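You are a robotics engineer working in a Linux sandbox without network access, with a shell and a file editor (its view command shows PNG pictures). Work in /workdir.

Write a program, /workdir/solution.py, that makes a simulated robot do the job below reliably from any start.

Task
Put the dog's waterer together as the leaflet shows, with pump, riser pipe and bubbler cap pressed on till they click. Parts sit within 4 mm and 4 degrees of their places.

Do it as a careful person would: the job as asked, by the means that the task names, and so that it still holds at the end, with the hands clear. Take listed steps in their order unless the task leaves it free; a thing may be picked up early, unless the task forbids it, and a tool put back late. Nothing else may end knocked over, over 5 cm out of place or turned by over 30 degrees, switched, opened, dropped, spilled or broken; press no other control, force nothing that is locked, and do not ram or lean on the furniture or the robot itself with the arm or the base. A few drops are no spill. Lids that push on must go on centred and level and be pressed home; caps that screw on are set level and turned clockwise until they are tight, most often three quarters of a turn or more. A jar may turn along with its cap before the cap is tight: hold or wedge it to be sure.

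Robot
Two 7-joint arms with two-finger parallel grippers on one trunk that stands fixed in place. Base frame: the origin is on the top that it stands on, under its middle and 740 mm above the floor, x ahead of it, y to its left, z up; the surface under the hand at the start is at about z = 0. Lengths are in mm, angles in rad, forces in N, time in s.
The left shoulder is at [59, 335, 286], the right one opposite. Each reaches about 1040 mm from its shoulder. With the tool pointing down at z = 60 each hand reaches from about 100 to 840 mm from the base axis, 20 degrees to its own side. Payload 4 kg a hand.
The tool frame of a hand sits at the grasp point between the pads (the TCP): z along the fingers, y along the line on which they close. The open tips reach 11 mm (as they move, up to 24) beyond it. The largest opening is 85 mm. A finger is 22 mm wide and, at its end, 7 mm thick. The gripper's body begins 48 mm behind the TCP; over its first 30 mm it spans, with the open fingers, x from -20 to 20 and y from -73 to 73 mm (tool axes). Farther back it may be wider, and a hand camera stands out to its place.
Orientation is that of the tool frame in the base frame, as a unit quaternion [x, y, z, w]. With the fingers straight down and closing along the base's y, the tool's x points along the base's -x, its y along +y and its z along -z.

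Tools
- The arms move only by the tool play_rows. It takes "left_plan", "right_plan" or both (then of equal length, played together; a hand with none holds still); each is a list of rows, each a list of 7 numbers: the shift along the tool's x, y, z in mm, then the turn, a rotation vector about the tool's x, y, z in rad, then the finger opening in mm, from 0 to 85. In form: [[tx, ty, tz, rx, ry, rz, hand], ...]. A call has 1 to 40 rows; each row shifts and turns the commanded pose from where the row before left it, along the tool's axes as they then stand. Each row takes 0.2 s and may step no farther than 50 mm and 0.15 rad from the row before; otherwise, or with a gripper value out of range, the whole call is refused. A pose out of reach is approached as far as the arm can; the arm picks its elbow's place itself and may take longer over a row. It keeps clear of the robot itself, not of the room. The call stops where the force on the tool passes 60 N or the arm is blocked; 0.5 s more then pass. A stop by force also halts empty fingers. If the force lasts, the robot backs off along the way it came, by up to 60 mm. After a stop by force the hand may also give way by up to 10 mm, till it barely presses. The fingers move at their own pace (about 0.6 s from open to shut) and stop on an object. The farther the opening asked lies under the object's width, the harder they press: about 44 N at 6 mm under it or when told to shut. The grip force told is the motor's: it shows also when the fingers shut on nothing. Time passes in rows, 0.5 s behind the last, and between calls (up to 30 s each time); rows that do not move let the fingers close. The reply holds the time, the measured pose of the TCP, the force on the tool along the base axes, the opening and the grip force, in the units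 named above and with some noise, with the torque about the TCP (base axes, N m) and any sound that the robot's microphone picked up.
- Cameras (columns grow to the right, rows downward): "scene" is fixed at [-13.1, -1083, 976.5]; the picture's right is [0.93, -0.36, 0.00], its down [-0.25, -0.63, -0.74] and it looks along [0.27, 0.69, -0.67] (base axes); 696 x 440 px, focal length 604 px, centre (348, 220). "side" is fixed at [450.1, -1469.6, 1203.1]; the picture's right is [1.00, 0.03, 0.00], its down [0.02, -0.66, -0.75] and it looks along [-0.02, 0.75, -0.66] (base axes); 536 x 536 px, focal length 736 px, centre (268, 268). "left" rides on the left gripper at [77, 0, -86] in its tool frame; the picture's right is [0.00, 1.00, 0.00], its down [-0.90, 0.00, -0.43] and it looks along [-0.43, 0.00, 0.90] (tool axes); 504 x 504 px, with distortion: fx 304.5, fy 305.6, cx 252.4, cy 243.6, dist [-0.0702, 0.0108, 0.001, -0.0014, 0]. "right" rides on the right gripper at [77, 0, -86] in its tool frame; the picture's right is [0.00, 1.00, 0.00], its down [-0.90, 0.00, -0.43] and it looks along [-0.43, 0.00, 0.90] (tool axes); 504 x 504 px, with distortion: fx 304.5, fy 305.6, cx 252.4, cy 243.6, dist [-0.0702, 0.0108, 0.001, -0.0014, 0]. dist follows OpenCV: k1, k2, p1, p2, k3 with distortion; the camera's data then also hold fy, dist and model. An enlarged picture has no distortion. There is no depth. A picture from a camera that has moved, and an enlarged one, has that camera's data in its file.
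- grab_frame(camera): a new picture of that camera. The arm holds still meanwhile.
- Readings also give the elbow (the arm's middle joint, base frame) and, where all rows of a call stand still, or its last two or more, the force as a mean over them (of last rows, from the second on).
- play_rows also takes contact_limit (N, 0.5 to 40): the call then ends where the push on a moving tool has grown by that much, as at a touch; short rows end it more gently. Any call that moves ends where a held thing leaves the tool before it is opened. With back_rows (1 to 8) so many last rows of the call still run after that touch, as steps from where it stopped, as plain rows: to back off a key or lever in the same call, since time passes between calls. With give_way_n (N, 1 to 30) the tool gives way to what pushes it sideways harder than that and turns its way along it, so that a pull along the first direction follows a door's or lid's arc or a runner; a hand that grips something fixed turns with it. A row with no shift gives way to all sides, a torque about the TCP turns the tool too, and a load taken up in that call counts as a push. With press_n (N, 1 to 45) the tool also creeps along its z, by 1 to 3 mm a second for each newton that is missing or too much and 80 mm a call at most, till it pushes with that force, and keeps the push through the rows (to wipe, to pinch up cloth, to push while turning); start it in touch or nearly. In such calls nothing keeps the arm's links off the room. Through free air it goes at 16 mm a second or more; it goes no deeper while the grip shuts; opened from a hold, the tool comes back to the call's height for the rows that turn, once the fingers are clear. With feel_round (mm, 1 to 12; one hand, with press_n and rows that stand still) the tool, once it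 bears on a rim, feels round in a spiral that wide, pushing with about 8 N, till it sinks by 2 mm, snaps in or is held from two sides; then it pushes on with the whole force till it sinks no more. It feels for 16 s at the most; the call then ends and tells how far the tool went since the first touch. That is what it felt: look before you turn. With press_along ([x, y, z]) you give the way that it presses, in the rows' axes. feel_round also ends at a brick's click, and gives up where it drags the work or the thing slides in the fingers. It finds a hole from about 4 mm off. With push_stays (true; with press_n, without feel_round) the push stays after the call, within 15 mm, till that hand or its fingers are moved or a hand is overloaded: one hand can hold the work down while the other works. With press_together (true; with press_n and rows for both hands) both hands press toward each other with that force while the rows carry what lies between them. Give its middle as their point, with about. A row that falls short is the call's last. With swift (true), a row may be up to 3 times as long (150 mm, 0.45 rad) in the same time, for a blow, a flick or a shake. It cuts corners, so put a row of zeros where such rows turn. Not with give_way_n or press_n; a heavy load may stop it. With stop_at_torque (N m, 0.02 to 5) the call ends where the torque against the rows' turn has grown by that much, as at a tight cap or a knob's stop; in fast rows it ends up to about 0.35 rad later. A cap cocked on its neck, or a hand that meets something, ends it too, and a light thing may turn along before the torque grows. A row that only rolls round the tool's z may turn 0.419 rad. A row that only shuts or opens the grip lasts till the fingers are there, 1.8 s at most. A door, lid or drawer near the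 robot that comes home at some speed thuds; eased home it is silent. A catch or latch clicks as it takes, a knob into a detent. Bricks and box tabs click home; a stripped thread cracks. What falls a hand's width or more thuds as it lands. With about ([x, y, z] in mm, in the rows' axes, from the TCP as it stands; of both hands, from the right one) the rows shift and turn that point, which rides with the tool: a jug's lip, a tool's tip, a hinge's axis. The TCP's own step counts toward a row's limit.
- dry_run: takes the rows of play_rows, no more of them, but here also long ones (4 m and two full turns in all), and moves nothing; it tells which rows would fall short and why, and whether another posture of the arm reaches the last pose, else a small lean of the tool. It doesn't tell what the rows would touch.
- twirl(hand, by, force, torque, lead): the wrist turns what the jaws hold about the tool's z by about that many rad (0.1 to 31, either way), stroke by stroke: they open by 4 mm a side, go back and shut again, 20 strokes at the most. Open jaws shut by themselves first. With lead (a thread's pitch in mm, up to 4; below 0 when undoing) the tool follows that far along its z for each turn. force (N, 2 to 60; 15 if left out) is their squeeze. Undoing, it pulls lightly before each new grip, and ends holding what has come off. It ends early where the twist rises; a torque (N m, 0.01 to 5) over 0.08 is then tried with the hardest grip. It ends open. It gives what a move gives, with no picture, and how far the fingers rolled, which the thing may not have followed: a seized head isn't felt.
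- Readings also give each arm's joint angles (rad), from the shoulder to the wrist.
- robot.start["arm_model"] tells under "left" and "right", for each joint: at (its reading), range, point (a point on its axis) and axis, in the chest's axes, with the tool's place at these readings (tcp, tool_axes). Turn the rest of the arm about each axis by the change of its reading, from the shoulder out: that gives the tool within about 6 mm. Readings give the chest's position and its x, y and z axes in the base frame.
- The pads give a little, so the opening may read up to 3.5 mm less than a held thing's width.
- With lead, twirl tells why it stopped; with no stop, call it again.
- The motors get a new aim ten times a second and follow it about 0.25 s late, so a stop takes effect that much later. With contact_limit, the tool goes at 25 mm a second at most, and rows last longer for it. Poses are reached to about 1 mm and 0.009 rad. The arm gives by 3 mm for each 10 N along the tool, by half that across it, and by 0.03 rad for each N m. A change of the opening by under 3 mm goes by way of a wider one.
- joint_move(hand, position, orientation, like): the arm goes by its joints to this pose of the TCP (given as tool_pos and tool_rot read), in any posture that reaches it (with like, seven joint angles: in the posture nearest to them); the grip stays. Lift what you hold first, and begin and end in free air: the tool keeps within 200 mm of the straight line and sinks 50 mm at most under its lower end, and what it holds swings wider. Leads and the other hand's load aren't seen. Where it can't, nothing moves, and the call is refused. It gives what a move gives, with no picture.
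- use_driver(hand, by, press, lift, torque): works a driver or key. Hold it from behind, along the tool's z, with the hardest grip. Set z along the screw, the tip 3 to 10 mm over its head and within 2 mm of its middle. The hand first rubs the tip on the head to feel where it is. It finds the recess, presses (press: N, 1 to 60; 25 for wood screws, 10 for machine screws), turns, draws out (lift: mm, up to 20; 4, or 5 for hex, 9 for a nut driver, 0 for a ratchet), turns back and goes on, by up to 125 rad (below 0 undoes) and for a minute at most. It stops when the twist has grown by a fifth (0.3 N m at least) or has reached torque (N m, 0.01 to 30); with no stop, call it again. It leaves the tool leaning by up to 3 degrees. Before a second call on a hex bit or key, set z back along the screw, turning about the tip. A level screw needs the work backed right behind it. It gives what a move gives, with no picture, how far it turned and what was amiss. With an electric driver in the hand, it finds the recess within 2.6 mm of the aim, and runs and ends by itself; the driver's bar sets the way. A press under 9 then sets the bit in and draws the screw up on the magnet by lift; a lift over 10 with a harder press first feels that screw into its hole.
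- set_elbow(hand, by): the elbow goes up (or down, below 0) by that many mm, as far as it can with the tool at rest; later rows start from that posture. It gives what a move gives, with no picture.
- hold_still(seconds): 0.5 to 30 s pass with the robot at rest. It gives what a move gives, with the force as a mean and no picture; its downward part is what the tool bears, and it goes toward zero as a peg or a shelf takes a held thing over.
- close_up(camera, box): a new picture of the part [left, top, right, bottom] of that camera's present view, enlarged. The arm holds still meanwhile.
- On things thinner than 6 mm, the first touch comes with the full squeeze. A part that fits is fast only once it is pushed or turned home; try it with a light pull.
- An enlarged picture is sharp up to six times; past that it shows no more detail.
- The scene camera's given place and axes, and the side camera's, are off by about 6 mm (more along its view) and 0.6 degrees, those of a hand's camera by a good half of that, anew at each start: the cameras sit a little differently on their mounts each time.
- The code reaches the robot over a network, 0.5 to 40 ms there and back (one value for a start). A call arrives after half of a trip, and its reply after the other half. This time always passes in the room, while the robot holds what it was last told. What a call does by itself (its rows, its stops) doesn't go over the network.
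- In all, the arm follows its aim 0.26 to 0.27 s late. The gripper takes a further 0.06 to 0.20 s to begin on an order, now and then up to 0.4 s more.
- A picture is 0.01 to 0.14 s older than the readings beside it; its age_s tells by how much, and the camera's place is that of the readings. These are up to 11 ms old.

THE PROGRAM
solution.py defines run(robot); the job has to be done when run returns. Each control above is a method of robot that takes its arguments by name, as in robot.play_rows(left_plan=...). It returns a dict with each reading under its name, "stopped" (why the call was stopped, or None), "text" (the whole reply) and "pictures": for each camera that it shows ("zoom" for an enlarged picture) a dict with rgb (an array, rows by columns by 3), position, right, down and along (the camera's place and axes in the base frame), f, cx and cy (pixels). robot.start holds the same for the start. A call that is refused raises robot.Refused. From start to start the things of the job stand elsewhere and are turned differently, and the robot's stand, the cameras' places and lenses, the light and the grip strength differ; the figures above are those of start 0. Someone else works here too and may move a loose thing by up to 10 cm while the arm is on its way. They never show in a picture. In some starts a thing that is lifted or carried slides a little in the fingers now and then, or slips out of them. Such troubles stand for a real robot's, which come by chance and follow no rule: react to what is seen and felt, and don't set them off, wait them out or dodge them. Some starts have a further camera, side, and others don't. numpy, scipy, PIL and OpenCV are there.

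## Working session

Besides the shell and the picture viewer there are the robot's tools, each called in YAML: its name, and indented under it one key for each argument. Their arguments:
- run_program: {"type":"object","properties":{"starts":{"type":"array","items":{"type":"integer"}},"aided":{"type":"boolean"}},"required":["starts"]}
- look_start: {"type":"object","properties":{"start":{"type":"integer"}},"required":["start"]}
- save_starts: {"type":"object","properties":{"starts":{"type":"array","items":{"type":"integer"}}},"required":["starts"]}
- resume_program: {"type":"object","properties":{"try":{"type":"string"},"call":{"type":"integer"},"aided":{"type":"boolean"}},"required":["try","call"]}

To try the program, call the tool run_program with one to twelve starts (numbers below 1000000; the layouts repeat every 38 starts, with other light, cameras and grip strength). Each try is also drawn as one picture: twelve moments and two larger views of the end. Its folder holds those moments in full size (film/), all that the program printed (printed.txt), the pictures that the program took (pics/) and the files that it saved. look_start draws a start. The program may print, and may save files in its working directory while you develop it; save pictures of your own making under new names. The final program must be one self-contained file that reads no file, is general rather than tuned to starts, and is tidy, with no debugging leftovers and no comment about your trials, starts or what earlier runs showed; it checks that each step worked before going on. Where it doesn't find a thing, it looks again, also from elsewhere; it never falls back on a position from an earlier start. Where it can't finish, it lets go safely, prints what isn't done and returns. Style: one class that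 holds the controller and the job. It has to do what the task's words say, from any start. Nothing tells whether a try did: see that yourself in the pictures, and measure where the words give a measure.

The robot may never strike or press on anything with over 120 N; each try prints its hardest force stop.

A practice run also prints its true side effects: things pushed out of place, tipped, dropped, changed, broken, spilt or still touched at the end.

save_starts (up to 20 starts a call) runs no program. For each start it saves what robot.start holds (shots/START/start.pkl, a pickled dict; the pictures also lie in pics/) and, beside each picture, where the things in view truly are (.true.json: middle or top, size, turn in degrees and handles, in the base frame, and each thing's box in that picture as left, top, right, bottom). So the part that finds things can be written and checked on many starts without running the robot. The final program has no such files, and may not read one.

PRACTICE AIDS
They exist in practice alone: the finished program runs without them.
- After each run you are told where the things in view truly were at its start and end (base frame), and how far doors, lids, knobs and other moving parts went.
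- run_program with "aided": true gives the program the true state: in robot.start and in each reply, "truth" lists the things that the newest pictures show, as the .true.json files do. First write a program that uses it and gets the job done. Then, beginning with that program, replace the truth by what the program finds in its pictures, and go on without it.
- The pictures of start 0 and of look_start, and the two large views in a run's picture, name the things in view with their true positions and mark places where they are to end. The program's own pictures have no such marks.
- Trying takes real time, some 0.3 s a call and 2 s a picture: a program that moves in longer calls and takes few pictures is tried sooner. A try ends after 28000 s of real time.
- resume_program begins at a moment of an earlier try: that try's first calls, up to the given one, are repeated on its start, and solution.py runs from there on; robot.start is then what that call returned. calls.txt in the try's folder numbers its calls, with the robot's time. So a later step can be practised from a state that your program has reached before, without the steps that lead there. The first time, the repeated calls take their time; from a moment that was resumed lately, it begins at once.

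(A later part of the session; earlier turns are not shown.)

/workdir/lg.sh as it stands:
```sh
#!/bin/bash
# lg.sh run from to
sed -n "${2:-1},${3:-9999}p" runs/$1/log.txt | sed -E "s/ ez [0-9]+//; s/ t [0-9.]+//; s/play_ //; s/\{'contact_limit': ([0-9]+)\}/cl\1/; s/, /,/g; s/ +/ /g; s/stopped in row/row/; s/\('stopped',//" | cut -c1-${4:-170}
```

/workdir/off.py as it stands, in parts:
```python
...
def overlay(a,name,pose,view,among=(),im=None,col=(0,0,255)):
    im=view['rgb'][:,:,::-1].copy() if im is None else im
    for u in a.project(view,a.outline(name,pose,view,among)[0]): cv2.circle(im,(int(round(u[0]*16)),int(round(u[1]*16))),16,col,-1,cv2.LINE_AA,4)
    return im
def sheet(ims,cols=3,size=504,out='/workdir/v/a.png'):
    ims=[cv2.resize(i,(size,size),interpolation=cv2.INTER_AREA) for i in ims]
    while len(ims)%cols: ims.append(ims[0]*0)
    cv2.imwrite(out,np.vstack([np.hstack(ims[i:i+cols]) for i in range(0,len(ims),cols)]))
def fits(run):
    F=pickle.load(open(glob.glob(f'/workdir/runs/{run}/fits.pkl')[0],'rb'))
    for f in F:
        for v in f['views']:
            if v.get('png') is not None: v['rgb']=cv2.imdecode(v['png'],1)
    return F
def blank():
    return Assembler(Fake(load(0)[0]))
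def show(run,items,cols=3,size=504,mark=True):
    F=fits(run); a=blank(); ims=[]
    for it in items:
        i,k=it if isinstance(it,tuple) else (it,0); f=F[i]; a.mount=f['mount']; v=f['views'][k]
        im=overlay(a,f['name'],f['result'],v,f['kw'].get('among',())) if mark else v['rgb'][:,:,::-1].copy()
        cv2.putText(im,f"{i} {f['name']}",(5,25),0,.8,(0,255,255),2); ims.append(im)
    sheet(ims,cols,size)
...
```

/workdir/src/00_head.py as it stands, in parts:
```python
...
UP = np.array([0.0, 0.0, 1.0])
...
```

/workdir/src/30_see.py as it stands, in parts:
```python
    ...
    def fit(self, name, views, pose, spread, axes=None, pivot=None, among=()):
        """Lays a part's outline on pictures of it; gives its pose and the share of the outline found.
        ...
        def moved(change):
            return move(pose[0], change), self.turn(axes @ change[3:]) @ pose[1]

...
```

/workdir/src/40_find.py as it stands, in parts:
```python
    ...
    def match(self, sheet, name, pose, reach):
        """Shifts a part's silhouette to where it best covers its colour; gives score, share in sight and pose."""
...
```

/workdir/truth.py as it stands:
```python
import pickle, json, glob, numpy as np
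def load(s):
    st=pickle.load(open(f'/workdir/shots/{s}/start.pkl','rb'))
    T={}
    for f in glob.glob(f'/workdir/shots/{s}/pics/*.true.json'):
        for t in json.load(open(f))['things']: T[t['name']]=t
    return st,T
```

run_program:
  starts: [3,8,5,14,20,23]
  aided: true

```text
start 3: the program ran to its end; ended at 507 s after 299 calls; force stops 0; side effects: none; picture: runs/020_start3/film.png
truly, at the start (base frame, mm): waterer basin middle [337.0, -21.0, 40.0], turned -90.0 degrees; foam ring middle [430.0, -469.0, 12.0], turned 18.0 degrees; filter tray middle [260.0, 194.0, 10.0], turned -99.0 degrees; carbon filter middle [529.0, 415.0, 9.0], turned 157.0 degrees; drinking dish middle [280.0, -268.0, 12.0], turned -132.0 degrees; waterer pump middle [573.0, -301.0, 21.0], turned -119.0 degrees; riser pipe middle [485.0, -239.0, 38.0], turned -111.0 degrees; bubbler cap middle [193.0, -457.0, 13.0], turned -65.0 degrees; dog waterer leaflet middle [608.0, 34.0, 133.0], turned -78.0 degrees
truly, at the end (base frame, mm): waterer basin middle [337.0, -21.0, 40.0], turned -90.0 degrees; foam ring middle [337.0, -20.0, 25.0], turned 88.0 degrees; filter tray middle [337.0, -21.0, 68.0], turned -99.0 degrees; carbon filter middle [338.0, -21.0, 70.0], turned 97.0 degrees; drinking dish middle [337.0, -21.0, 86.0], turned -103.0 degrees; waterer pump middle [337.0, -21.0, 29.0], turned -80.0 degrees; riser pipe middle [337.0, -21.0, 76.0], turned -71.0 degrees; bubbler cap middle [337.0, -21.0, 115.0], turned 31.0 degrees; dog waterer leaflet middle [608.0, 34.0, 133.0], turned -78.0 degrees
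The tray: it is not where it was seen.
  tray found ([174, 173, 10], 0) true ([174, 173, 10], 0) calls 140 155
The cap: it is not between the fingers.
  cap found ([192, -456, 13], 0) true ([192, -456, 13], 0) calls 249 264
The waterer is put together.
sn sn th sn calls 299

start 8: the program ran to its end; ended at 738 s after 434 calls; force stops 0; side effects: none; picture: runs/020_start8/film.png
truly, at the start (base frame, mm): waterer basin middle [225.0, -21.0, 40.0], turned -98.0 degrees; foam ring middle [520.0, -506.0, 12.0], turned -134.0 degrees; filter tray middle [314.0, 210.0, 10.0], turned -99.0 degrees; carbon filter middle [343.0, 450.0, 9.0], turned 79.0 degrees; drinking dish middle [293.0, -281.0, 12.0], turned -96.0 degrees; waterer pump middle [267.0, -472.0, 21.0], turned -3.0 degrees; riser pipe middle [407.0, 77.0, 38.0], turned -42.0 degrees; bubbler cap middle [476.0, -354.0, 13.0], turned -169.0 degrees; dog waterer leaflet middle [617.0, 2.0, 133.0], turned -98.0 degrees
truly, at the end (base frame, mm): waterer basin middle [225.0, -21.0, 40.0], turned -98.0 degrees; foam ring middle [226.0, -22.0, 25.0], turned -44.0 degrees; filter tray middle [225.0, -22.0, 68.0], turned -138.0 degrees; carbon filter middle [225.0, -23.0, 70.0], turned -10.0 degrees; drinking dish middle [225.0, -20.0, 86.0], turned -48.0 degrees; waterer pump middle [225.0, -21.0, 29.0], turned 100.0 degrees; riser pipe middle [225.0, -21.0, 76.0], turned -74.0 degrees; bubbler cap middle [225.0, -21.0, 115.0], turned -100.0 degrees
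The pump: it is not where it was seen.
  pump found ([280, -524, 21], 0) true ([280, -523, 21], 0) calls 59 74
The pump: the right  7 (right hand): the held thing left the tool; the commanded
  pump found ([280, -523, 6], 179) true ([279, -523, 21], 0) calls 88 103
The pump: it is not where it was seen.
  pump found ([280, -524, 21], 0) true ([279, -523, 21], 0) calls 113 128
The ring: it is not between the fingers.
  ring found ([524, -481, 12], 0) true ([523, -480, 12], 0) calls 176 192
The ring: it is not between the fingers.
  ring found ([531, -430, 12], 0) true ([531, -429, 12], 0) calls 206 221
The dish: the right  9 (right hand): the held thing left the tool; the commanded
  dish found ([294, -280, 12], 0) true ([293, -280, 12], 0) calls 353 368
The waterer is put together.
sn th th sn sn calls 434

start 5: the program ran to its end; ended at 472 s after 287 calls; force stops 0; side effects: none; picture: runs/020_start5/film.png
truly, at the start (base frame, mm): waterer basin middle [381.0, -123.0, 40.0], turned 88.0 degrees; foam ring middle [348.0, -638.0, 12.0], turned 43.0 degrees; filter tray middle [221.0, 159.0, 10.0], turned 58.0 degrees; carbon filter middle [493.0, 312.0, 9.0], turned 172.0 degrees; drinking dish middle [303.0, -378.0, 12.0], turned -83.0 degrees; waterer pump middle [499.0, -500.0, 21.0], turned 128.0 degrees; riser pipe middle [422.0, 61.0, 38.0], turned 76.0 degrees; bubbler cap middle [452.0, -267.0, 13.0], turned -5.0 degrees; dog waterer leaflet middle [644.0, -40.0, 133.0], turned -82.0 degrees
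truly, at the end (base frame, mm): waterer basin middle [381.0, -123.0, 40.0], turned 88.0 degrees; foam ring middle [382.0, -123.0, 25.0], turned 138.0 degrees; filter tray middle [381.0, -124.0, 68.0], turned 48.0 degrees; carbon filter middle [381.0, -123.0, 70.0], turned 122.0 degrees; drinking dish middle [382.0, -123.0, 86.0], turned -45.0 degrees; waterer pump middle [381.0, -123.0, 29.0], turned 178.0 degrees; riser pipe middle [381.0, -123.0, 76.0], turned 56.0 degrees; bubbler cap middle [381.0, -123.0, 115.0], turned 16.0 degrees
The ring: the fingers met something on their way.
  ring found ([394, -667, 12], 0) true ([394, -668, 12], 0) calls 78 93
The waterer is put together.
sn sn sn calls 287

start 14: the program ran to its end; ended at 554 s after 334 calls; force stops 0; side effects: none; picture: runs/020_start14/film.png
truly, at the start (base frame, mm): waterer basin middle [259.0, 5.0, 40.0], turned -90.0 degrees; foam ring middle [421.0, -213.0, 12.0], turned 37.0 degrees; filter tray middle [246.0, 267.0, 10.0], turned -171.0 degrees; carbon filter middle [310.0, 484.0, 9.0], turned -95.0 degrees; drinking dish middle [222.0, -225.0, 12.0], turned -93.0 degrees; waterer pump middle [295.0, -420.0, 21.0], turned 17.0 degrees; riser pipe middle [394.0, -47.0, 38.0], turned 87.0 degrees; bubbler cap middle [534.0, -238.0, 13.0], turned 179.0 degrees; dog waterer leaflet middle [558.0, 160.0, 133.0], turned -89.0 degrees
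truly, at the end (base frame, mm): waterer basin middle [259.0, 5.0, 40.0], turned -90.0 degrees; foam ring middle [259.0, 4.0, 25.0], turned 77.0 degrees; filter tray middle [259.0, 5.0, 68.0], turned 143.0 degrees; carbon filter middle [260.0, 5.0, 70.0], turned 175.0 degrees; drinking dish middle [260.0, 6.0, 86.0], turned -61.0 degrees; waterer pump middle [259.0, 5.0, 29.0], turned 97.0 degrees; riser pipe middle [259.0, 5.0, 76.0], turned 108.0 degrees; bubbler cap middle [259.0, 5.0, 115.0], turned -132.0 degrees; dog waterer leaflet middle [558.0, 160.0, 133.0], turned -89.0 degrees
The filter: it is not between the fingers.
  filter found ([309, 488, 9], 0) true ([309, 488, 9], 0) calls 174 190
The dish: the right  9 (right hand): the held thing left the tool; the commanded
  dish found ([221, -223, 12], 0) true ([221, -224, 12], 0) calls 233 248
The dish: it is not where it was seen.
  dish found ([221, -223, 12], 0) true ([221, -224, 12], 0) calls 254 269
The waterer is put together.
sn sn sn calls 334

start 20: the program ran to its end; ended at 479 s after 287 calls; force stops 0; side effects: none; picture: runs/020_start20/film.png
truly, at the start (base frame, mm): waterer basin middle [366.0, -159.0, 40.0], turned -94.0 degrees; foam ring middle [91.0, -444.0, 12.0], turned 8.0 degrees; filter tray middle [385.0, 54.0, 10.0], turned -2.0 degrees; carbon filter middle [249.0, 291.0, 9.0], turned 119.0 degrees; drinking dish middle [286.0, -386.0, 12.0], turned -81.0 degrees; waterer pump middle [472.0, -444.0, 21.0], turned 35.0 degrees; riser pipe middle [208.0, -164.0, 38.0], turned 146.0 degrees; bubbler cap middle [293.0, -589.0, 13.0], turned 24.0 degrees; dog waterer leaflet middle [602.0, -41.0, 133.0], turned -92.0 degrees
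truly, at the end (base frame, mm): waterer basin middle [366.0, -159.0, 40.0], turned -94.0 degrees; filter tray middle [364.0, -159.0, 68.0], turned -22.0 degrees; carbon filter middle [365.0, -159.0, 70.0], turned 69.0 degrees; drinking dish middle [365.0, -158.0, 86.0], turned -42.0 degrees; waterer pump middle [366.0, -159.0, 29.0], turned 75.0 degrees; riser pipe middle [366.0, -159.0, 76.0], turned 126.0 degrees; bubbler cap middle [366.0, -159.0, 115.0], turned 105.0 degrees
The ring: it is not where it was seen.
  ring found ([576, -492, 12], 0) true ([576, -492, 12], 0) calls 100 115
The waterer is put together.
sn sn sn calls 287

start 23: the program ran to its end; ended at 634 s after 366 calls; force stops 0; side effects: none; picture: runs/020_start23/film.png
truly, at the start (base frame, mm): waterer basin middle [213.0, 9.0, 40.0], turned 3.0 degrees; foam ring middle [410.0, -325.0, 12.0], turned -60.0 degrees; filter tray middle [213.0, 234.0, 10.0], turned -88.0 degrees; carbon filter middle [450.0, 467.0, 9.0], turned -54.0 degrees; drinking dish middle [211.0, -211.0, 12.0], turned -89.0 degrees; waterer pump middle [531.0, -177.0, 21.0], turned -19.0 degrees; riser pipe middle [451.0, 208.0, 38.0], turned -144.0 degrees; bubbler cap middle [414.0, -415.0, 13.0], turned 58.0 degrees; dog waterer leaflet middle [610.0, 91.0, 133.0], turned -91.0 degrees
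truly, at the end (base frame, mm): waterer basin middle [213.0, 9.0, 40.0], turned 3.0 degrees; foam ring middle [213.0, 9.0, 25.0], turned 0.0 degrees; filter tray middle [212.0, 10.0, 68.0], turned -118.0 degrees; carbon filter middle [213.0, 10.0, 70.0], turned -135.0 degrees; drinking dish middle [213.0, 10.0, 86.0], turned -59.0 degrees; waterer pump middle [213.0, 9.0, 29.0], turned 31.0 degrees; riser pipe middle [213.0, 9.0, 76.0], turned 165.0 degrees; bubbler cap middle [213.0, 9.0, 115.0], turned 139.0 degrees; dog waterer leaflet middle [610.0, 91.0, 133.0], turned -91.0 degrees
The dish: it is not where it was seen.
  dish found ([211, -211, 12], 0) true ([211, -211, 12], 0) calls 204 219
The dish: it is not where it was seen.
  dish found ([211, -211, 12], 0) true ([211, -211, 12], 0) calls 225 240
The dish: it is not where it was seen.
  dish found ([210, -211, 12], 0) true ([211, -211, 12], 0) calls 246 261
The dish: it is not where it was seen.
  dish found ([211, -212, 12], 0) true ([211, -211, 12], 0) calls 267 282
The dish: it is not where it was seen.
  dish found ([211, -211, 12], 0) true ([211, -211, 12], 0) calls 288 303
The waterer is put together.
sn sn sn calls 366
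```

```bash
cd /workdir && grep -n "dish" runs/020_start23/log.txt | cut -c1-190 | head -50; cat off.py
```

```text
37:    find dish (array([ 211.08, -211.47,   12.  ]), array([0., 0., 1.])) true [211.0, -211.0, 12.0] 0
169:===== dish
173:    fit#25 dish right mid [ 210.53 -210.91   12.  ] moved [-0.55  0.57  0.  ] tilt 0.0 q 0.6 true [211.0, -211.0, 12.0] tilt 0
174:PRINT The dish: it is not where it was seen.
177:RECOVER dish [211.0, -211.0, 12.0] 0
185:    identify dish 0.94 (array([ 210.56, -211.31,   12.37]), array([-0.,  0.,  1.]))
186:PRINT   dish found ([211, -211, 12], 0) true ([211, -211, 12], 0) calls 204 219
189:    fit#26 dish right mid [ 210.47 -211.01   12.  ] moved [-0.09  0.31  0.  ] tilt 0.0 q 0.62 true [211.0, -211.0, 12.0] tilt 0
190:PRINT The dish: it is not where it was seen.
193:RECOVER dish [211.0, -211.0, 12.0] 0
201:    identify dish 0.93 (array([ 210.78, -211.35,   12.49]), array([-0.,  0.,  1.]))
202:PRINT   dish found ([211, -211, 12], 0) true ([211, -211, 12], 0) calls 225 240
205:    fit#27 dish right mid [ 210.55 -211.15   12.  ] moved [-0.24  0.21  0.  ] tilt 0.0 q 0.62 true [211.0, -211.0, 12.0] tilt 0
206:PRINT The dish: it is not where it was seen.
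209:RECOVER dish [211.0, -211.0, 12.0] 0
217:    identify dish 0.93 (array([ 210.48, -211.16,   12.18]), array([-0.,  0.,  1.]))
218:PRINT   dish found ([210, -211, 12], 0) true ([211, -211, 12], 0) calls 246 261
221:    fit#28 dish right mid [ 210.63 -211.22   12.  ] moved [ 0.14 -0.05  0.  ] tilt 0.0 q 0.61 true [211.0, -211.0, 12.0] tilt 0
222:PRINT The dish: it is not where it was seen.
225:RECOVER dish [211.0, -211.0, 12.0] 0
233:    identify dish 0.94 (array([ 210.53, -211.54,   12.14]), array([0., 0., 1.]))
234:PRINT   dish found ([211, -212, 12], 0) true ([211, -211, 12], 0) calls 267 282
237:    fit#29 dish right mid [ 210.49 -210.9    12.  ] moved [-0.04  0.65  0.  ] tilt 0.0 q 0.61 true [211.0, -211.0, 12.0] tilt 0
238:PRINT The dish: it is not where it was seen.
241:RECOVER dish [211.0, -211.0, 12.0] 0
249:    identify dish 0.95 (array([ 210.71, -211.25,   12.56]), array([-0.,  0.,  1.]))
250:PRINT   dish found ([211, -211, 12], 0) true ([211, -211, 12], 0) calls 288 303
253:    fit#30 dish right mid [ 210.79 -211.09   12.  ] moved [0.07 0.18 0.  ] tilt 0.0 q 0.62 true [211.0, -211.0, 12.0] tilt 0
256:    fit#31 dish right mid [ 210.7 -211.1   12. ] moved [-0.09 -0.01  0.  ] tilt 0.0 q 0.82 true [211.0, -211.0, 12.0] tilt 0
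261:    fit#32 dish right mid [189.45  -8.32 140.77] moved [ 0.09 -0.92  0.16] tilt 0.4 q 0.87 true [190.0, -8.0, 141.0] tilt 0
273:    fit#34 dish right mid [212.64   9.44  86.58] moved [-0.15  0.56  0.48] tilt 0.3 q 0.83 true [213.0, 10.0, 86.0] tilt 0
287:    fit#38 dish right mid [212.66   9.46  86.58] moved [0.02 0.03 0.  ] tilt 0.3 q 0.93 true [213.0, 10.0, 86.0] tilt 0
import glob, pickle, numpy as np, cv2, time
from truth import load
np.set_printoptions(precision=2,suppress=True,linewidth=220)
exec(''.join(open(f).read() for f in sorted(glob.glob('/workdir/src/*.py'))))
NAMES={'waterer basin':'basin','waterer pump':'pump','riser pipe':'pipe','foam ring':'ring','filter tray':'tray','carbon filter':'filter','drinking dish':'dish','bubbler cap':'cap'}
class Fake:
    def __init__(s,st): s.start=st
def setup(s,run=None):
    st,T=load(s%38); a=Assembler(Fake(st)); tr={NAMES[n]:np.array([*t['centre'][:2],0.]) for n,t in T.items() if n in NAMES}
    t=T['dog waterer leaflet']; th=np.radians(t['yaw']+90); tr['leaflet']=np.array([t['centre'][0]-96.5*np.cos(th),t['centre'][1]-96.5*np.sin(th),th])
    V={}
    if run:
        for n,p in pickle.load(open(f'/workdir/runs/{run}_start{s}/data.pkl','rb')).items():
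            v=a.view_of(p); v.update(hand=p['hand'],tool=p['pose'],opening=p['opening']); V[n]=v
    return a,tr,V
def overlay(a,name,pose,view,among=(),im=None,col=(0,0,255)):
    im=view['rgb'][:,:,::-1].copy() if im is None else im
    for u in a.project(view,a.outline(name,pose,view,among)[0]): cv2.circle(im,(int(round(u[0]*16)),int(round(u[1]*16))),16,col,-1,cv2.LINE_AA,4)
    return im
def sheet(ims,cols=3,size=504,out='/workdir/v/a.png'):
    ims=[cv2.resize(i,(size,size),interpolation=cv2.INTER_AREA) for i in ims]
    while len(ims)%cols: ims.append(ims[0]*0)
    cv2.imwrite(out,np.vstack([np.hstack(ims[i:i+cols]) for i in range(0,len(ims),cols)]))
def fits(run):
    F=pickle.load(open(glob.glob(f'/workdir/runs/{run}/fits.pkl')[0],'rb'))
    for f in F:
        for v in f['views']:
            if v.get('png') is not None: v['rgb']=cv2.imdecode(v['png'],1)
    return F
def blank():
    return Assembler(Fake(load(0)[0]))
def show(run,items,cols=3,size=504,mark=True):
    F=fits(run); a=blank(); ims=[]
    for it in items:
        i,k=it if isinstance(it,tuple) else (it,0); f=F[i]; a.mount=f['mount']; v=f['views'][k]
        im=overlay(a,f['name'],f['result'],v,f['kw'].get('among',())) if mark else v['rgb'][:,:,::-1].copy()
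        cv2.putText(im,f"{i} {f['name']}",(5,25),0,.8,(0,255,255),2); ims.append(im)
    sheet(ims,cols,size)
def shots(run):
    S=pickle.load(open(f'/workdir/runs/{run}/shots.pkl','rb'))
    for v in S: v['rgb']=cv2.imdecode(v['png'],1)
    return S
def surveys():
    out=[]
    for s in (0,9,18,30):
        a,tr,V=setup(s,'009'); out.append((f'009_{s}',a,tr,[V[k] for k in ('L1','R2','R1')]))
    for f in sorted(glob.glob('/workdir/runs/*/shots.pkl')):
        run=f.split('/')[-2]; s=int(run.split('start')[1]); S=[v for v in shots(run) if v['tag'] in ('L1','R2','R1')][:3]
        if len(S)==3: a,tr,_=setup(s); out.append((run,a,tr,S))
    return out
def drops(pat='*'):
    D=[]
    for f in sorted(glob.glob(f'/workdir/runs/{pat}/drops.pkl')):
        for d in pickle.load(open(f,'rb')):
            d['run']=f.split('/')[-2]
            for v in d['views']: v['rgb']=cv2.imdecode(v['png'],1)
            D.append(d)
    return D
```

```bash
cd /workdir && python -c "
from off import *
show('020_start23',[25,26,31],3,504)
import shutil; shutil.copy('v/a.png','v/b.png')
"; grep -n "PRINT\|fit#" runs/020_start14/log.txt | grep dish | cut -c1-170; grep -n "fit#\|PRINT" runs/020_start5/log.txt | grep ring | cut -c1-170;  grep -n "fit#\|PRINT\|ident" runs/020_start8/log.txt | grep pump | cut -c1-170
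```

```text
187:    fit#27 dish right mid [ 221.6  -224.32   12.  ] moved [-1.25 -0.54  0.  ] tilt 0.0 q 0.65 true [222.0, -225.0, 12.0] tilt 0
190:    fit#28 dish right mid [ 221.25 -224.33   12.  ] moved [-0.35 -0.02  0.  ] tilt 0.0 q 0.77 true [222.0, -225.0, 12.0] tilt 0
195:PRINT The dish: the right hand was stopped: stopped in row 9 (right hand): the held thing left the tool; the commanded pose is now the measured one.
208:PRINT   dish found ([221, -223, 12], 0) true ([221, -224, 12], 0) calls 233 248
211:    fit#29 dish right mid [ 220.73 -223.22   12.  ] moved [-0.23 -0.03  0.  ] tilt 0.0 q 0.62 true [221.0, -224.0, 12.0] tilt 0
212:PRINT The dish: it is not where it was seen.
224:PRINT   dish found ([221, -223, 12], 0) true ([221, -224, 12], 0) calls 254 269
227:    fit#30 dish right mid [ 220.65 -223.37   12.  ] moved [-0.19 -0.21  0.  ] tilt 0.0 q 0.64 true [221.0, -224.0, 12.0] tilt 0
230:    fit#31 dish right mid [ 220.11 -223.38   12.  ] moved [-0.54 -0.01  0.  ] tilt 0.0 q 0.78 true [221.0, -224.0, 12.0] tilt 0
235:    fit#32 dish right mid [232.1   -4.82 141.4 ] moved [ 0.43  0.37 -0.29] tilt 0.6 q 0.81 true [233.0, -5.0, 141.0] tilt 0
247:    fit#34 dish right mid [258.94   5.83  86.44] moved [ 0.36 -0.4   0.34] tilt 0.2 q 0.87 true [260.0, 6.0, 86.0] tilt 0
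260:    fit#38 dish right mid [259.16   6.32  86.44] moved [0.23 0.49 0.  ] tilt 0.2 q 0.9 true [260.0, 6.0, 86.0] tilt 0
61:    fit#5 ring right mid [ 348.17 -637.75   12.  ] moved [ 0.56 -1.67  0.  ] tilt 0.0 q 0.99 true [348.0, -638.0, 12.0] tilt 0
64:PRINT The ring: the fingers met something on their way.
76:PRINT   ring found ([394, -667, 12], 0) true ([394, -668, 12], 0) calls 78 93
79:    fit#6 ring right mid [ 394.16 -667.23   12.  ] moved [ 0.16 -0.06  0.  ] tilt 0.0 q 0.99 true [394.0, -668.0, 12.0] tilt 0
82:    fit#7 ring right mid [ 394.18 -667.29   12.  ] moved [ 0.02 -0.06  0.  ] tilt 0.0 q 1.0 true [394.0, -668.0, 12.0] tilt 0
87:    fit#8 ring right mid [ 379.23 -123.47  110.07] moved [0.37 0.09 0.57] tilt 0.2 q 0.92 true [379.0, -124.0, 110.0] tilt 0
104:    fit#10 ring right mid [ 381.79 -122.42   25.35] moved [0.16 0.14 0.35] tilt 0.0 q 0.98 true [382.0, -123.0, 25.0] tilt 0
44:    fit#0 pump right mid [ 267.03 -471.65   21.  ] moved [0.64 1.03 0.  ] tilt 0.0 q 0.86 true [267.0, -472.0, 21.0] tilt 0
47:    fit#1 pump right mid [ 265.1  -469.68   21.  ] moved [-1.92  1.96  0.  ] tilt 0.0 q 0.02 true [280.0, -523.0, 21.0] tilt 0
48:PRINT The pump: it is not where it was seen.
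59:    identify pump 0.74 (array([ 279.99, -523.74,   20.99]), array([-0.,  0.,  1.]))
60:PRINT   pump found ([280, -524, 21], 0) true ([280, -523, 21], 0) calls 59 74
63:    fit#2 pump right mid [ 279.79 -523.43   21.  ] moved [-0.28  0.3   0.  ] tilt 0.0 q 0.86 true [280.0, -523.0, 21.0] tilt 0
66:    fit#3 pump right mid [ 279.23 -523.54   21.  ] moved [-0.56 -0.11  0.  ] tilt 0.0 q 0.93 true [280.0, -523.0, 21.0] tilt 0
70:PRINT The pump: the right hand was stopped: stopped in row 7 (right hand): the held thing left the tool; the commanded pose is now the measured one.
82:    identify pump 0.77 (array([ 279.77, -523.3 ,    6.48]), array([ 0.01,  0.01, -1.  ]))
83:PRINT   pump found ([280, -523, 6], 179) true ([279, -523, 21], 0) calls 88 103
86:    fit#4 pump right mid [ 279.53 -523.65    6.48] moved [-0.23 -0.34  0.  ] tilt 179.0 q 0.5 true [279.0, -523.0, 21.0] tilt 0
89:    fit#5 pump right mid [ 276.43 -525.77    6.48] moved [-3.11 -2.13  0.  ] tilt 179.0 q 0.41 true [279.0, -523.0, 21.0] tilt 0
90:PRINT The pump: it is not where it was seen.
101:    identify pump 0.76 (array([ 279.53, -523.57,   20.8 ]), array([-0.01,  0.  ,  1.  ]))
102:PRINT   pump found ([280, -524, 21], 0) true ([279, -523, 21], 0) calls 113 128
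105:    fit#6 pump right mid [ 279.13 -523.36   21.  ] moved [-0.52  0.27  0.  ] tilt 0.0 q 0.89 true [279.0, -523.0, 21.0] tilt 0
108:    fit#7 pump right mid [ 279.1  -523.12   21.  ] moved [-0.03  0.24  0.  ] tilt 0.0 q 0.93 true [279.0, -523.0, 21.0] tilt 0
112:    fit#8 pump right mid [225.83 -24.36 117.22] moved [-0.49 -0.26 -0.38] tilt 0.8 q 0.87 true [226.0, -24.0, 118.0] tilt 0
128:    fit#10 pump right mid [225.37 -21.69  28.79] moved [ 0.73  0.   -0.01] tilt 0.0 q 0.96 true [225.0, -21.0, 29.0] tilt 0
```

View /workdir/v/b.png

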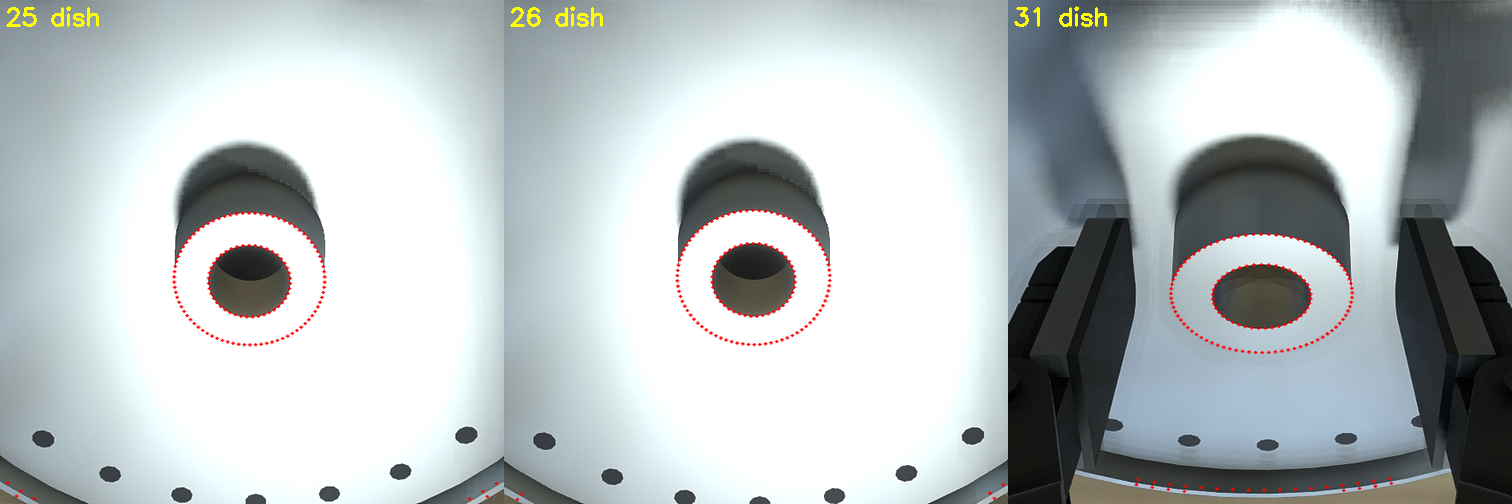

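```bash
cd /workdir && export OMP_NUM_THREADS=1 OPENBLAS_NUM_THREADS=1 && cat st1.py t11.py t9.py && python - <<'EOF'
import re,glob,collections,numpy as np
# share stats of measure fits: right vs wrong
good=collections.defaultdict(list);bad=[]
for f in sorted(glob.glob('runs/0[12][078]_*/log.txt')):
    if '010' in f: continue
    for l in open(f):
        m=re.match(r'\s+fit#(\d+) (\w+) \w+ mid \[(.*?)\] moved.*q ([\d.]+) true \[(.*?)\] tilt',l)
        if m:
            p=np.array(m[3].split(),float);t=np.array(m[5].split(','),float);q=float(m[4])
            if np.linalg.norm(p-t)<3.5: good[m[2]].append(q)
            else: bad.append((f[5:16],m[1],m[2],q,round(np.linalg.norm(p-t))))
for k,v in good.items(): print(k,len(v),np.sort(v)[:8])
print([b for b in bad if b[2]!='basin'][:40])
EOF
```

```text
import sys,glob,pickle,numpy as np
np.set_printoptions(precision=1,suppress=True,linewidth=200)
from collections import defaultdict
Q=defaultdict(list)
for run in sorted(sum([glob.glob(f'runs/{p}_start*') for p in sys.argv[1:]],[])):
    import re
    L=[l for l in open(run+'/log.txt') if 'fit#' in l]
    F=pickle.load(open(run+'/fits.pkl','rb'))
    for l,f in zip(L,F):
        q=float(re.search(r' q ([0-9.]+)',l).group(1)); key=(f['name'],tuple(f['spread']))
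        Q[key].append(q)
        d=f['result'][0]-f['pose'][0]; ang=np.degrees(np.arccos(min(1,f['result'][1]@f['pose'][1])))
        if len(f['views'])==2 and (np.linalg.norm(d)>1.6 or ang>2.0): print(run[5:],l.split()[0],f['name'],'moved',d,'ang',round(ang,1),'q',q)
for k in sorted(Q): print(k,np.sort(Q[k])[:9].round(2).tolist())
# regression of recorded fits with the present code
from off import *
import sys,re
from multiprocessing import Pool
from collections import defaultdict
def one(run):
    cv2.setNumThreads(1); a=blank(); out=[]
    L=[l for l in open(f'runs/{run}/log.txt') if 'fit#' in l]
    for i,(l,f) in enumerate(zip(L,fits(run))):
        q0=float(re.search(r' q ([0-9.]+)',l).group(1)); a.mount=f['mount']
        if q0<0.56: continue
        p,q=a.fit(f['name'],f['views'],f['pose'],f['spread'],*f['k'],**f['kw'])
        out.append((run,i,f['name'],tuple(f['spread']),q0,q,np.linalg.norm(p[0]-f['result'][0]),np.degrees(np.arccos(min(1,p[1]@f['result'][1])))))
    return out
if __name__=='__main__':
    with Pool() as P: R=sum(P.map(one,sys.argv[1:],1),[])
    Q=defaultdict(list)
    for r in R:
        Q[r[2:4]].append(r[4:6])
        if r[6]>.5 or r[7]>.8: print(r[0],r[1],r[2],r[3],np.round(r[4:],2))
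    for k in sorted(Q): print(k,np.min(Q[k],axis=0).round(2),np.mean(Q[k],axis=0).round(2))
from off import *
import sys
from multiprocessing import Pool
D=drops()
def one(i):
    cv2.setNumThreads(1)
    d=D[i]; a=blank(); a.mount=d['mount']; a.done=d['done']; a.leaflet=d['leaflet']; n=d['name']; T=d['truth']
    a.place={k:p for k,p in d['place'].items() if k==n or k in a.done or T[k]['tilt']<3}
    t=time.time(); V=d['views']; maps=[a.without_leaflet(a.colour_map(V[k])) for k in (1,3)]
    c=np.array(T[n]['centre']); rng=np.random.default_rng(i)
    mid=np.r_[c[:2]+rng.uniform(-15,15,2),28 if c[2]<60 else 85]
    g=a.likely_poses(n,maps,mid); t1=time.time()-t
    q,p=a.identify(n,[V[2],V[4]],g)
    e=a.middle(n,p)-c; tl=np.degrees(np.arccos(p[1][2])); tt=T[n]['tilt']
    if n=='ring': tt=min(tt,180-tt); tl=min(tl,180-tl)
    ok=np.abs(e).max()<3 and abs(tl-tt)<4
    im=overlay(a,n,p,V[2],a.others(n)); cv2.putText(im,f"{i}",(5,45),0,1.6,(0,0,255),4)
    return ok,f"{i} {n} {'ok' if ok else 'BAD'} e{e.round(1)} tilt {tl:.0f}/{tt} q {q:.2f} t {t1:.0f} {time.time()-t:.0f}",im
if __name__=='__main__':
    I=list(map(int,sys.argv[1:])) or range(len(D))
    with Pool() as P: R=P.map(one,I,1)
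    for ok,s,_ in R: print(s)
    bad=[im for ok,_,im in R if not ok]
    if bad: sheet(bad,min(5,len(bad)),380)
pump 87 [0.83 0.84 0.84 0.84 0.85 0.85 0.85 0.85]
basin 85 [0.57 0.58 0.6  0.63 0.65 0.66 0.67 0.67]
ring 182 [0.87 0.9  0.9  0.9  0.91 0.92 0.92 0.92]
pipe 52 [0.8  0.82 0.83 0.84 0.86 0.86 0.86 0.86]
tray 54 [0.38 0.65 0.67 0.68 0.69 0.71 0.73 0.75]
filter 59 [0.87 0.88 0.88 0.91 0.93 0.94 0.95 0.95]
dish 79 [0.6  0.61 0.61 0.62 0.62 0.62 0.62 0.64]
cap 52 [0.85 0.86 0.87 0.89 0.9  0.91 0.92 0.93]
[('017_start1/', '9', 'ring', 0.04, 83), ('017_start2/', '12', 'ring', 0.06, 79), ('018_start1/', '6', 'ring', 0.0, 95), ('018_start3/', '36', 'cap', 0.55, 4), ('018_start3/', '37', 'cap', 0.54, 5), ('018_start3/', '38', 'cap', 0.52, 4), ('018_start3/', '39', 'cap', 0.55, 5), ('018_start3/', '40', 'cap', 0.52, 4), ('018_start3/', '41', 'cap', 0.51, 4), ('018_start4/', '21', 'filter', 0.1, 86), ('018_start6/', '26', 'dish', 0.15, 61), ('018_start8/', '2', 'pump', 0.3, 8), ('018_start8/', '3', 'pump', 0.3, 8), ('018_start8/', '4', 'pump', 0.32, 7), ('018_start8/', '5', 'pump', 0.3, 9), ('018_start8/', '6', 'pump', 0.34, 9), ('018_start8/', '7', 'pump', 0.31, 9), ('020_start20', '9', 'ring', 0.02, 102), ('020_start3/', '16', 'tray', 0.25, 89), ('020_start8/', '1', 'pump', 0.02, 55), ('020_start8/', '4', 'pump', 0.5, 15), ('020_start8/', '5', 'pump', 0.41, 15)]
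```

```bash
cd /workdir && export OMP_NUM_THREADS=1 OPENBLAS_NUM_THREADS=1 && grep -H "fit#" runs/0{17,18,20}_*/log.txt | grep -E "(tray|basin).* q 0\.([345]|6[0-5])" | cut -c6-150
```

```text
018_start1/log.txt:    fit#18 tray left mid [191.42 153.64  10.  ] moved [0.01 0.13 0.  ] tilt 0.0 q 0.65 true [192.0, 154.0, 10.0] tilt 0
018_start7/log.txt:    fit#13 basin right mid [ 350.1  -129.99   40.  ] moved [-0.17  0.23  0.  ] tilt 0.0 q 0.57 true [350.0, -130.0, 40.0] tilt
020_start20/log.txt:    fit#18 basin right mid [ 365.9 -159.    40. ] moved [ 0.27 -0.11  0.  ] tilt 0.0 q 0.63 true [366.0, -159.0, 40.0] tilt 0
020_start23/log.txt:    fit#13 basin left mid [213.07   9.03  40.  ] moved [ 0.17 -0.03  0.  ] tilt 0.0 q 0.65 true [213.0, 9.0, 40.0] tilt 0
020_start3/log.txt:    fit#13 basin right mid [337.24 -20.59  40.  ] moved [-0.08  0.42  0.  ] tilt 0.0 q 0.58 true [337.0, -21.0, 40.0] tilt 0
020_start3/log.txt:    fit#20 tray left mid [308.02 -14.53 137.56] moved [ 0.6   0.64 -1.91] tilt 4.9 q 0.38 true [309.0, -14.0, 140.0] tilt 0
```

```bash
cd /workdir && export OMP_NUM_THREADS=1 OPENBLAS_NUM_THREADS=1 && n=$(grep -n "fit#19 " runs/020_start3/log.txt | cut -d: -f1); ./lg.sh 020_start3 $((n-5)) $((n+22)); python -c "
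from off import *
show('020_start3',[(20,0),(20,1),13,(21,0),(21,1),(12,0)],3,504)
"
```

```text
161 l 8 cl5 [177.4,173.3,30.8] F [0.0,1.0,0.0] op 46.4 0.0 
 fit#18 tray left mid [174.15 172.15 10. ] moved [ 0.07 -0.27 0. ] tilt 0.0 q 0.71 true [174.0,173.0,10.0] tilt 0
164 l 2 [177.5,173.2,31.0] F [0.16,0.3,0.04] op 28.2 31.5 
165 l 9 [177.9,173.6,162.3] F [0.0,-0.3,-0.8] op 28.2 31.6 
166 l 12 [311.7,-14.6,160.4] F [-0.3,-0.4,-1.4] op 28.2 31.4 
 fit#19 tray left mid [308.57 -14.62 139.89] moved [0.26 0.71 0.39] tilt 0.4 q 0.75 true [309.0,-14.0,140.0] tilt 0
 fit#20 tray left mid [308.02 -14.53 137.56] moved [ 0.6 0.64 -1.91] tilt 4.9 q 0.38 true [309.0,-14.0,140.0] tilt 0
 fit#21 basin left mid [337.06 -21.5 40. ] moved [-0.27 -0.5 0. ] tilt 0.0 q 0.86 true [337.0,-21.0,40.0] tilt 0
171 l 3 [340.5,-20.2,161.1] F [-0.3,0.8,-0.9] op 28.2 31.3 
172 l 3 cl4 [339.2,-20.6,150.0] F [0.2,-0.4,-1.0] op 28.2 32.4 
173 l 1 [340.4,-20.5,151.4] F [0.0,-0.2,0.0] op 28.2 31.3 
174 l 1 [339.4,-20.8,150.2] F [-0.9,0.1,-0.4] op 28.2 31.6 
175 l 1 [339.5,-20.8,150.5] F [-0.6,0.2,0.4] op 28.2 31.2 
176 l 5 [339.5,-20.8,150.5] F [0.25,-0.26,-0.98] op 28.2 31.9 
177 l 22 cl3 [340.1,-21.2,89.1] F [0.5,-0.4,-0.1] op 28.2 31.8 ['row 22 (left hand): TOUCH; th')]
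178 l 2 [340.1,-21.2,89.0] F [-0.1,0.15,0.16] op 45.7 0.0 
179 l 7 [339.6,-20.9,185.9] F [-0.7,0.3,0.0] op 45.7 0.0 
180 l 2 [339.9,-21.2,185.0] F [0.01,-0.18,0.14] op 85.1 0.1 
 fit#22 tray left mid [337.22 -21.08 68.65] moved [0.02 0.5 0.35] tilt 0.1 q 0.8 true [337.0,-21.0,68.0] tilt 0
===== filter
183 joint l 1 [363.8,234.2,294.4] F [-0.3,-0.5,0.0] op 85.1 0.1 
184 joint l 1 [530.6,418.5,126.3] F [0.4,-0.3,0.7] op 85.1 0.0 
185 l 2 [530.5,418.4,127.0] F [0.12,0.12,-0.11] op 58.1 0.1 
 fit#23 filter left mid [529.01 414.53 9. ] moved [-0.89 -2.49 0. ] tilt 0.0 q 0.99 true [529.0,415.0,9.0] tilt 0
188 l 4 [529.9,416.7,65.5] F [-0.3,0.9,-0.4] op 58.1 0.2 
189 l 7 cl5 [529.6,415.4,31.4] F [-0.2,0.6,0.1] op 58.1 0.1 
 fit#24 filter left mid [528.6 414.55 9. ] moved [-0.42 0.02 0. ] tilt 0.0 q 0.99 true [529.0,415.0,9.0] tilt 0
192 l 1 [528.8,415.8,31.7] F [1.5,-0.1,0.6] op 58.1 0.1 Traceback (most recent call last):
  File "<string>", line 3, in <module>
    show('020_start3',[(20,0),(20,1),13,(21,0),(21,1),(12,0)],3,504)
    ~~~~^^^^^^^^^^^^^^^^^^^^^^^^^^^^^^^^^^^^^^^^^^^^^^^^^^^^^^^^^^^^
  File "/workdir/off.py", line 35, in show
    i,k=it if isinstance(it,tuple) else (it,0); f=F[i]; a.mount=f['mount']; v=f['views'][k]
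                                                                              ~~~~~~~~~~^^^
IndexError: list index out of range
```

View /workdir/v/a.png

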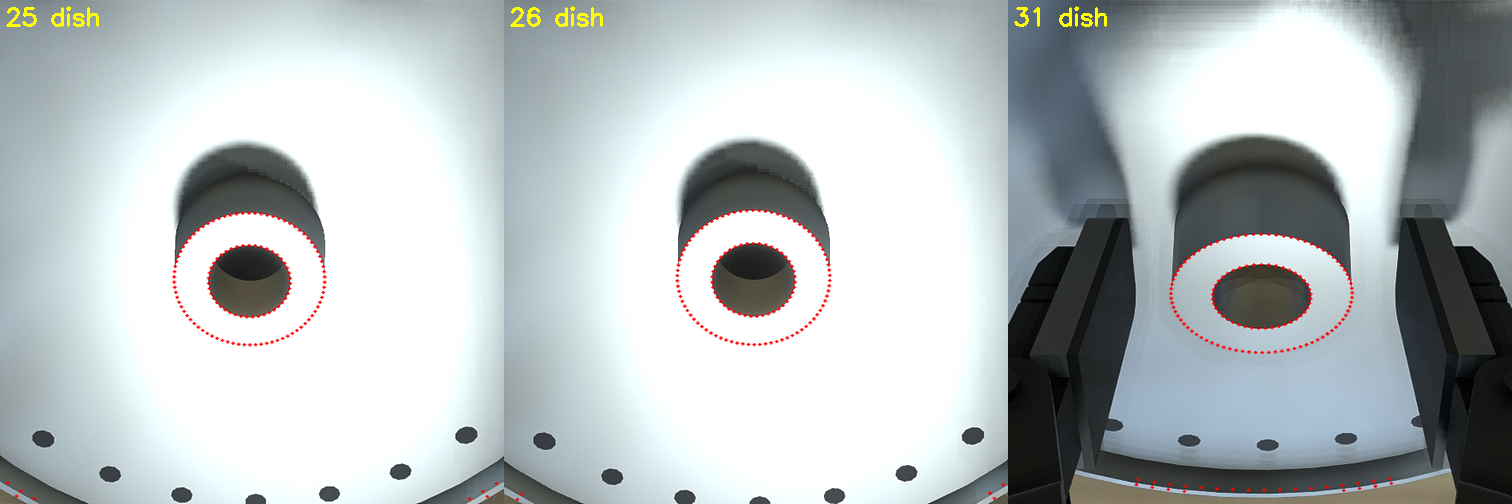

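```bash
cd /workdir && export OMP_NUM_THREADS=1 OPENBLAS_NUM_THREADS=1 && python -c "
from off import *
ims=[]
for run,i in (('020_start3',13),('018_start7',13),('020_start20',18)):
    F=fits(run); a=blank(); f=F[i]; a.mount=f['mount']; v=f['views'][0]
    im=overlay(a,f['name'],f['result'],v,f['kw'].get('among',())); ims.append(im)
sheet(ims,3,504)
"
```

```text
(no output)
```

View /workdir/v/a.png

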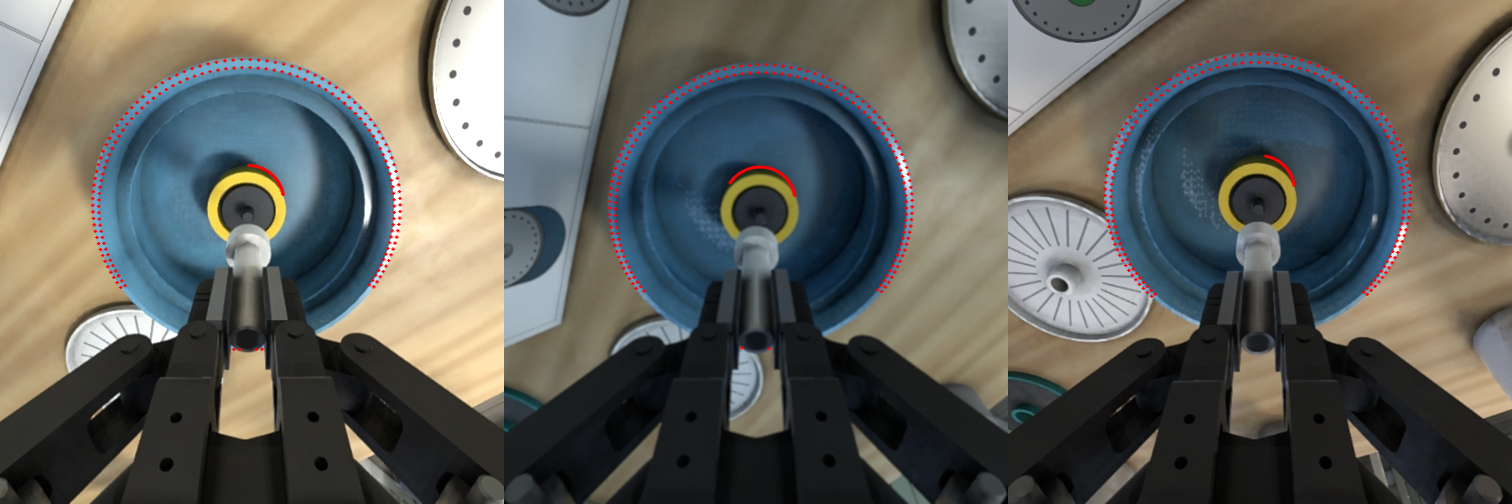

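```bash
cd /workdir && export OMP_NUM_THREADS=1 OPENBLAS_NUM_THREADS=1 && cat > t13.py <<'EOF'
from off import *
import sys
from multiprocessing import Pool
from collections import defaultdict
def one(run):
    cv2.setNumThreads(1); a=blank(); out=[]; rng=np.random.default_rng(1)
    for i,f in enumerate(fits(run)):
        a.mount=f['mount']; n=f['name']; sp=tuple(f['spread'])
        if len(f['views'])==1 and sp[2]==0 or sp==(2,2,1,.01,.01,0):
            if sp[0]==3: continue
            p0,q0=a.fit(n,f['views'],f['pose'],sp,*f['k'],**f['kw'])
            if q0<.55: continue
            qs=[]
            for d in ((20,50,80) if sp[2]==0 else (0,)):
                t=rng.uniform(0,6.3); sh=d*np.array([np.cos(t),np.sin(t),0])+UP*(d==0)*rng.choice([4,6,10])
                p,q=a.fit(n,f['views'],(p0[0]+sh,p0[1]),sp,*f['k'],**f['kw']); qs.append(q if d or p[0][2]-p0[0][2]>2.5 else 0)
            out.append((n,sp,q0,max(qs)))
    return out
if __name__=='__main__':
    with Pool() as P: R=sum(P.map(one,sys.argv[1:],1),[])
    Q=defaultdict(list)
    for r in R: Q[r[:2]].append(r[2:])
    for k in sorted(Q): v=np.array(Q[k]); print(k,'good',np.sort(v[:,0])[:3],'bad',np.sort(v[:,1])[-3:])
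EOF
time python t13.py 020_start3 020_start23 020_start20 020_start14 018_start7 018_start1
```

```text
('basin', (5, 5, 0, 0, 0, 0)) good [0.57 0.58 0.63] bad [0.5  0.52 0.86]
('cap', (2, 2, 1, 0.01, 0.01, 0)) good [0.94 0.94 0.96] bad [0.47 0.55 0.61]
('cap', (10, 10, 0, 0, 0, 0)) good [0.96 0.97 0.97] bad [0.22 0.23 0.27]
('dish', (2, 2, 1, 0.01, 0.01, 0)) good [0.83 0.83 0.87] bad [0.52 0.52 0.53]
('dish', (5, 5, 0, 0, 0, 0)) good [0.75 0.81 0.89] bad [0.23 0.24 0.25]
('dish', (10, 10, 0, 0, 0, 0)) good [0.6  0.61 0.61] bad [0.32 0.32 0.38]
('filter', (2, 2, 1, 0.01, 0.01, 0)) good [0.97 0.98 0.98] bad [0.3  0.33 0.46]
('filter', (10, 10, 0, 0, 0, 0)) good [0.97 0.98 0.98] bad [0.21 0.28 0.3 ]
('pipe', (2, 2, 1, 0.01, 0.01, 0)) good [0.91 0.92 0.93] bad [0.84 0.86 0.9 ]
('pipe', (10, 10, 0, 0, 0, 0)) good [0.86 0.86 0.91] bad [0.24 0.28 0.31]
('pump', (2, 2, 1, 0.01, 0.01, 0)) good [0.83 0.92 0.94] bad [0.51 0.52 0.6 ]
('pump', (10, 10, 0, 0, 0, 0)) good [0.82 0.86 0.87] bad [0.21 0.21 0.31]
('ring', (2, 2, 1, 0.01, 0.01, 0)) good [0.97 0.98 0.98] bad [0. 0. 0.]
('ring', (10, 10, 0, 0, 0, 0)) good [0.97 0.97 0.97] bad [0.2  0.21 0.29]
('tray', (2, 2, 1, 0.01, 0.01, 0)) good [0.73 0.77 0.8 ] bad [0.72 0.74 0.77]
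('tray', (10, 10, 0, 0, 0, 0)) good [0.68 0.78 0.8 ] bad [0.29 0.29 0.37]
real	1m59.272s
user	2m50.643s
sys	0m48.017s
```

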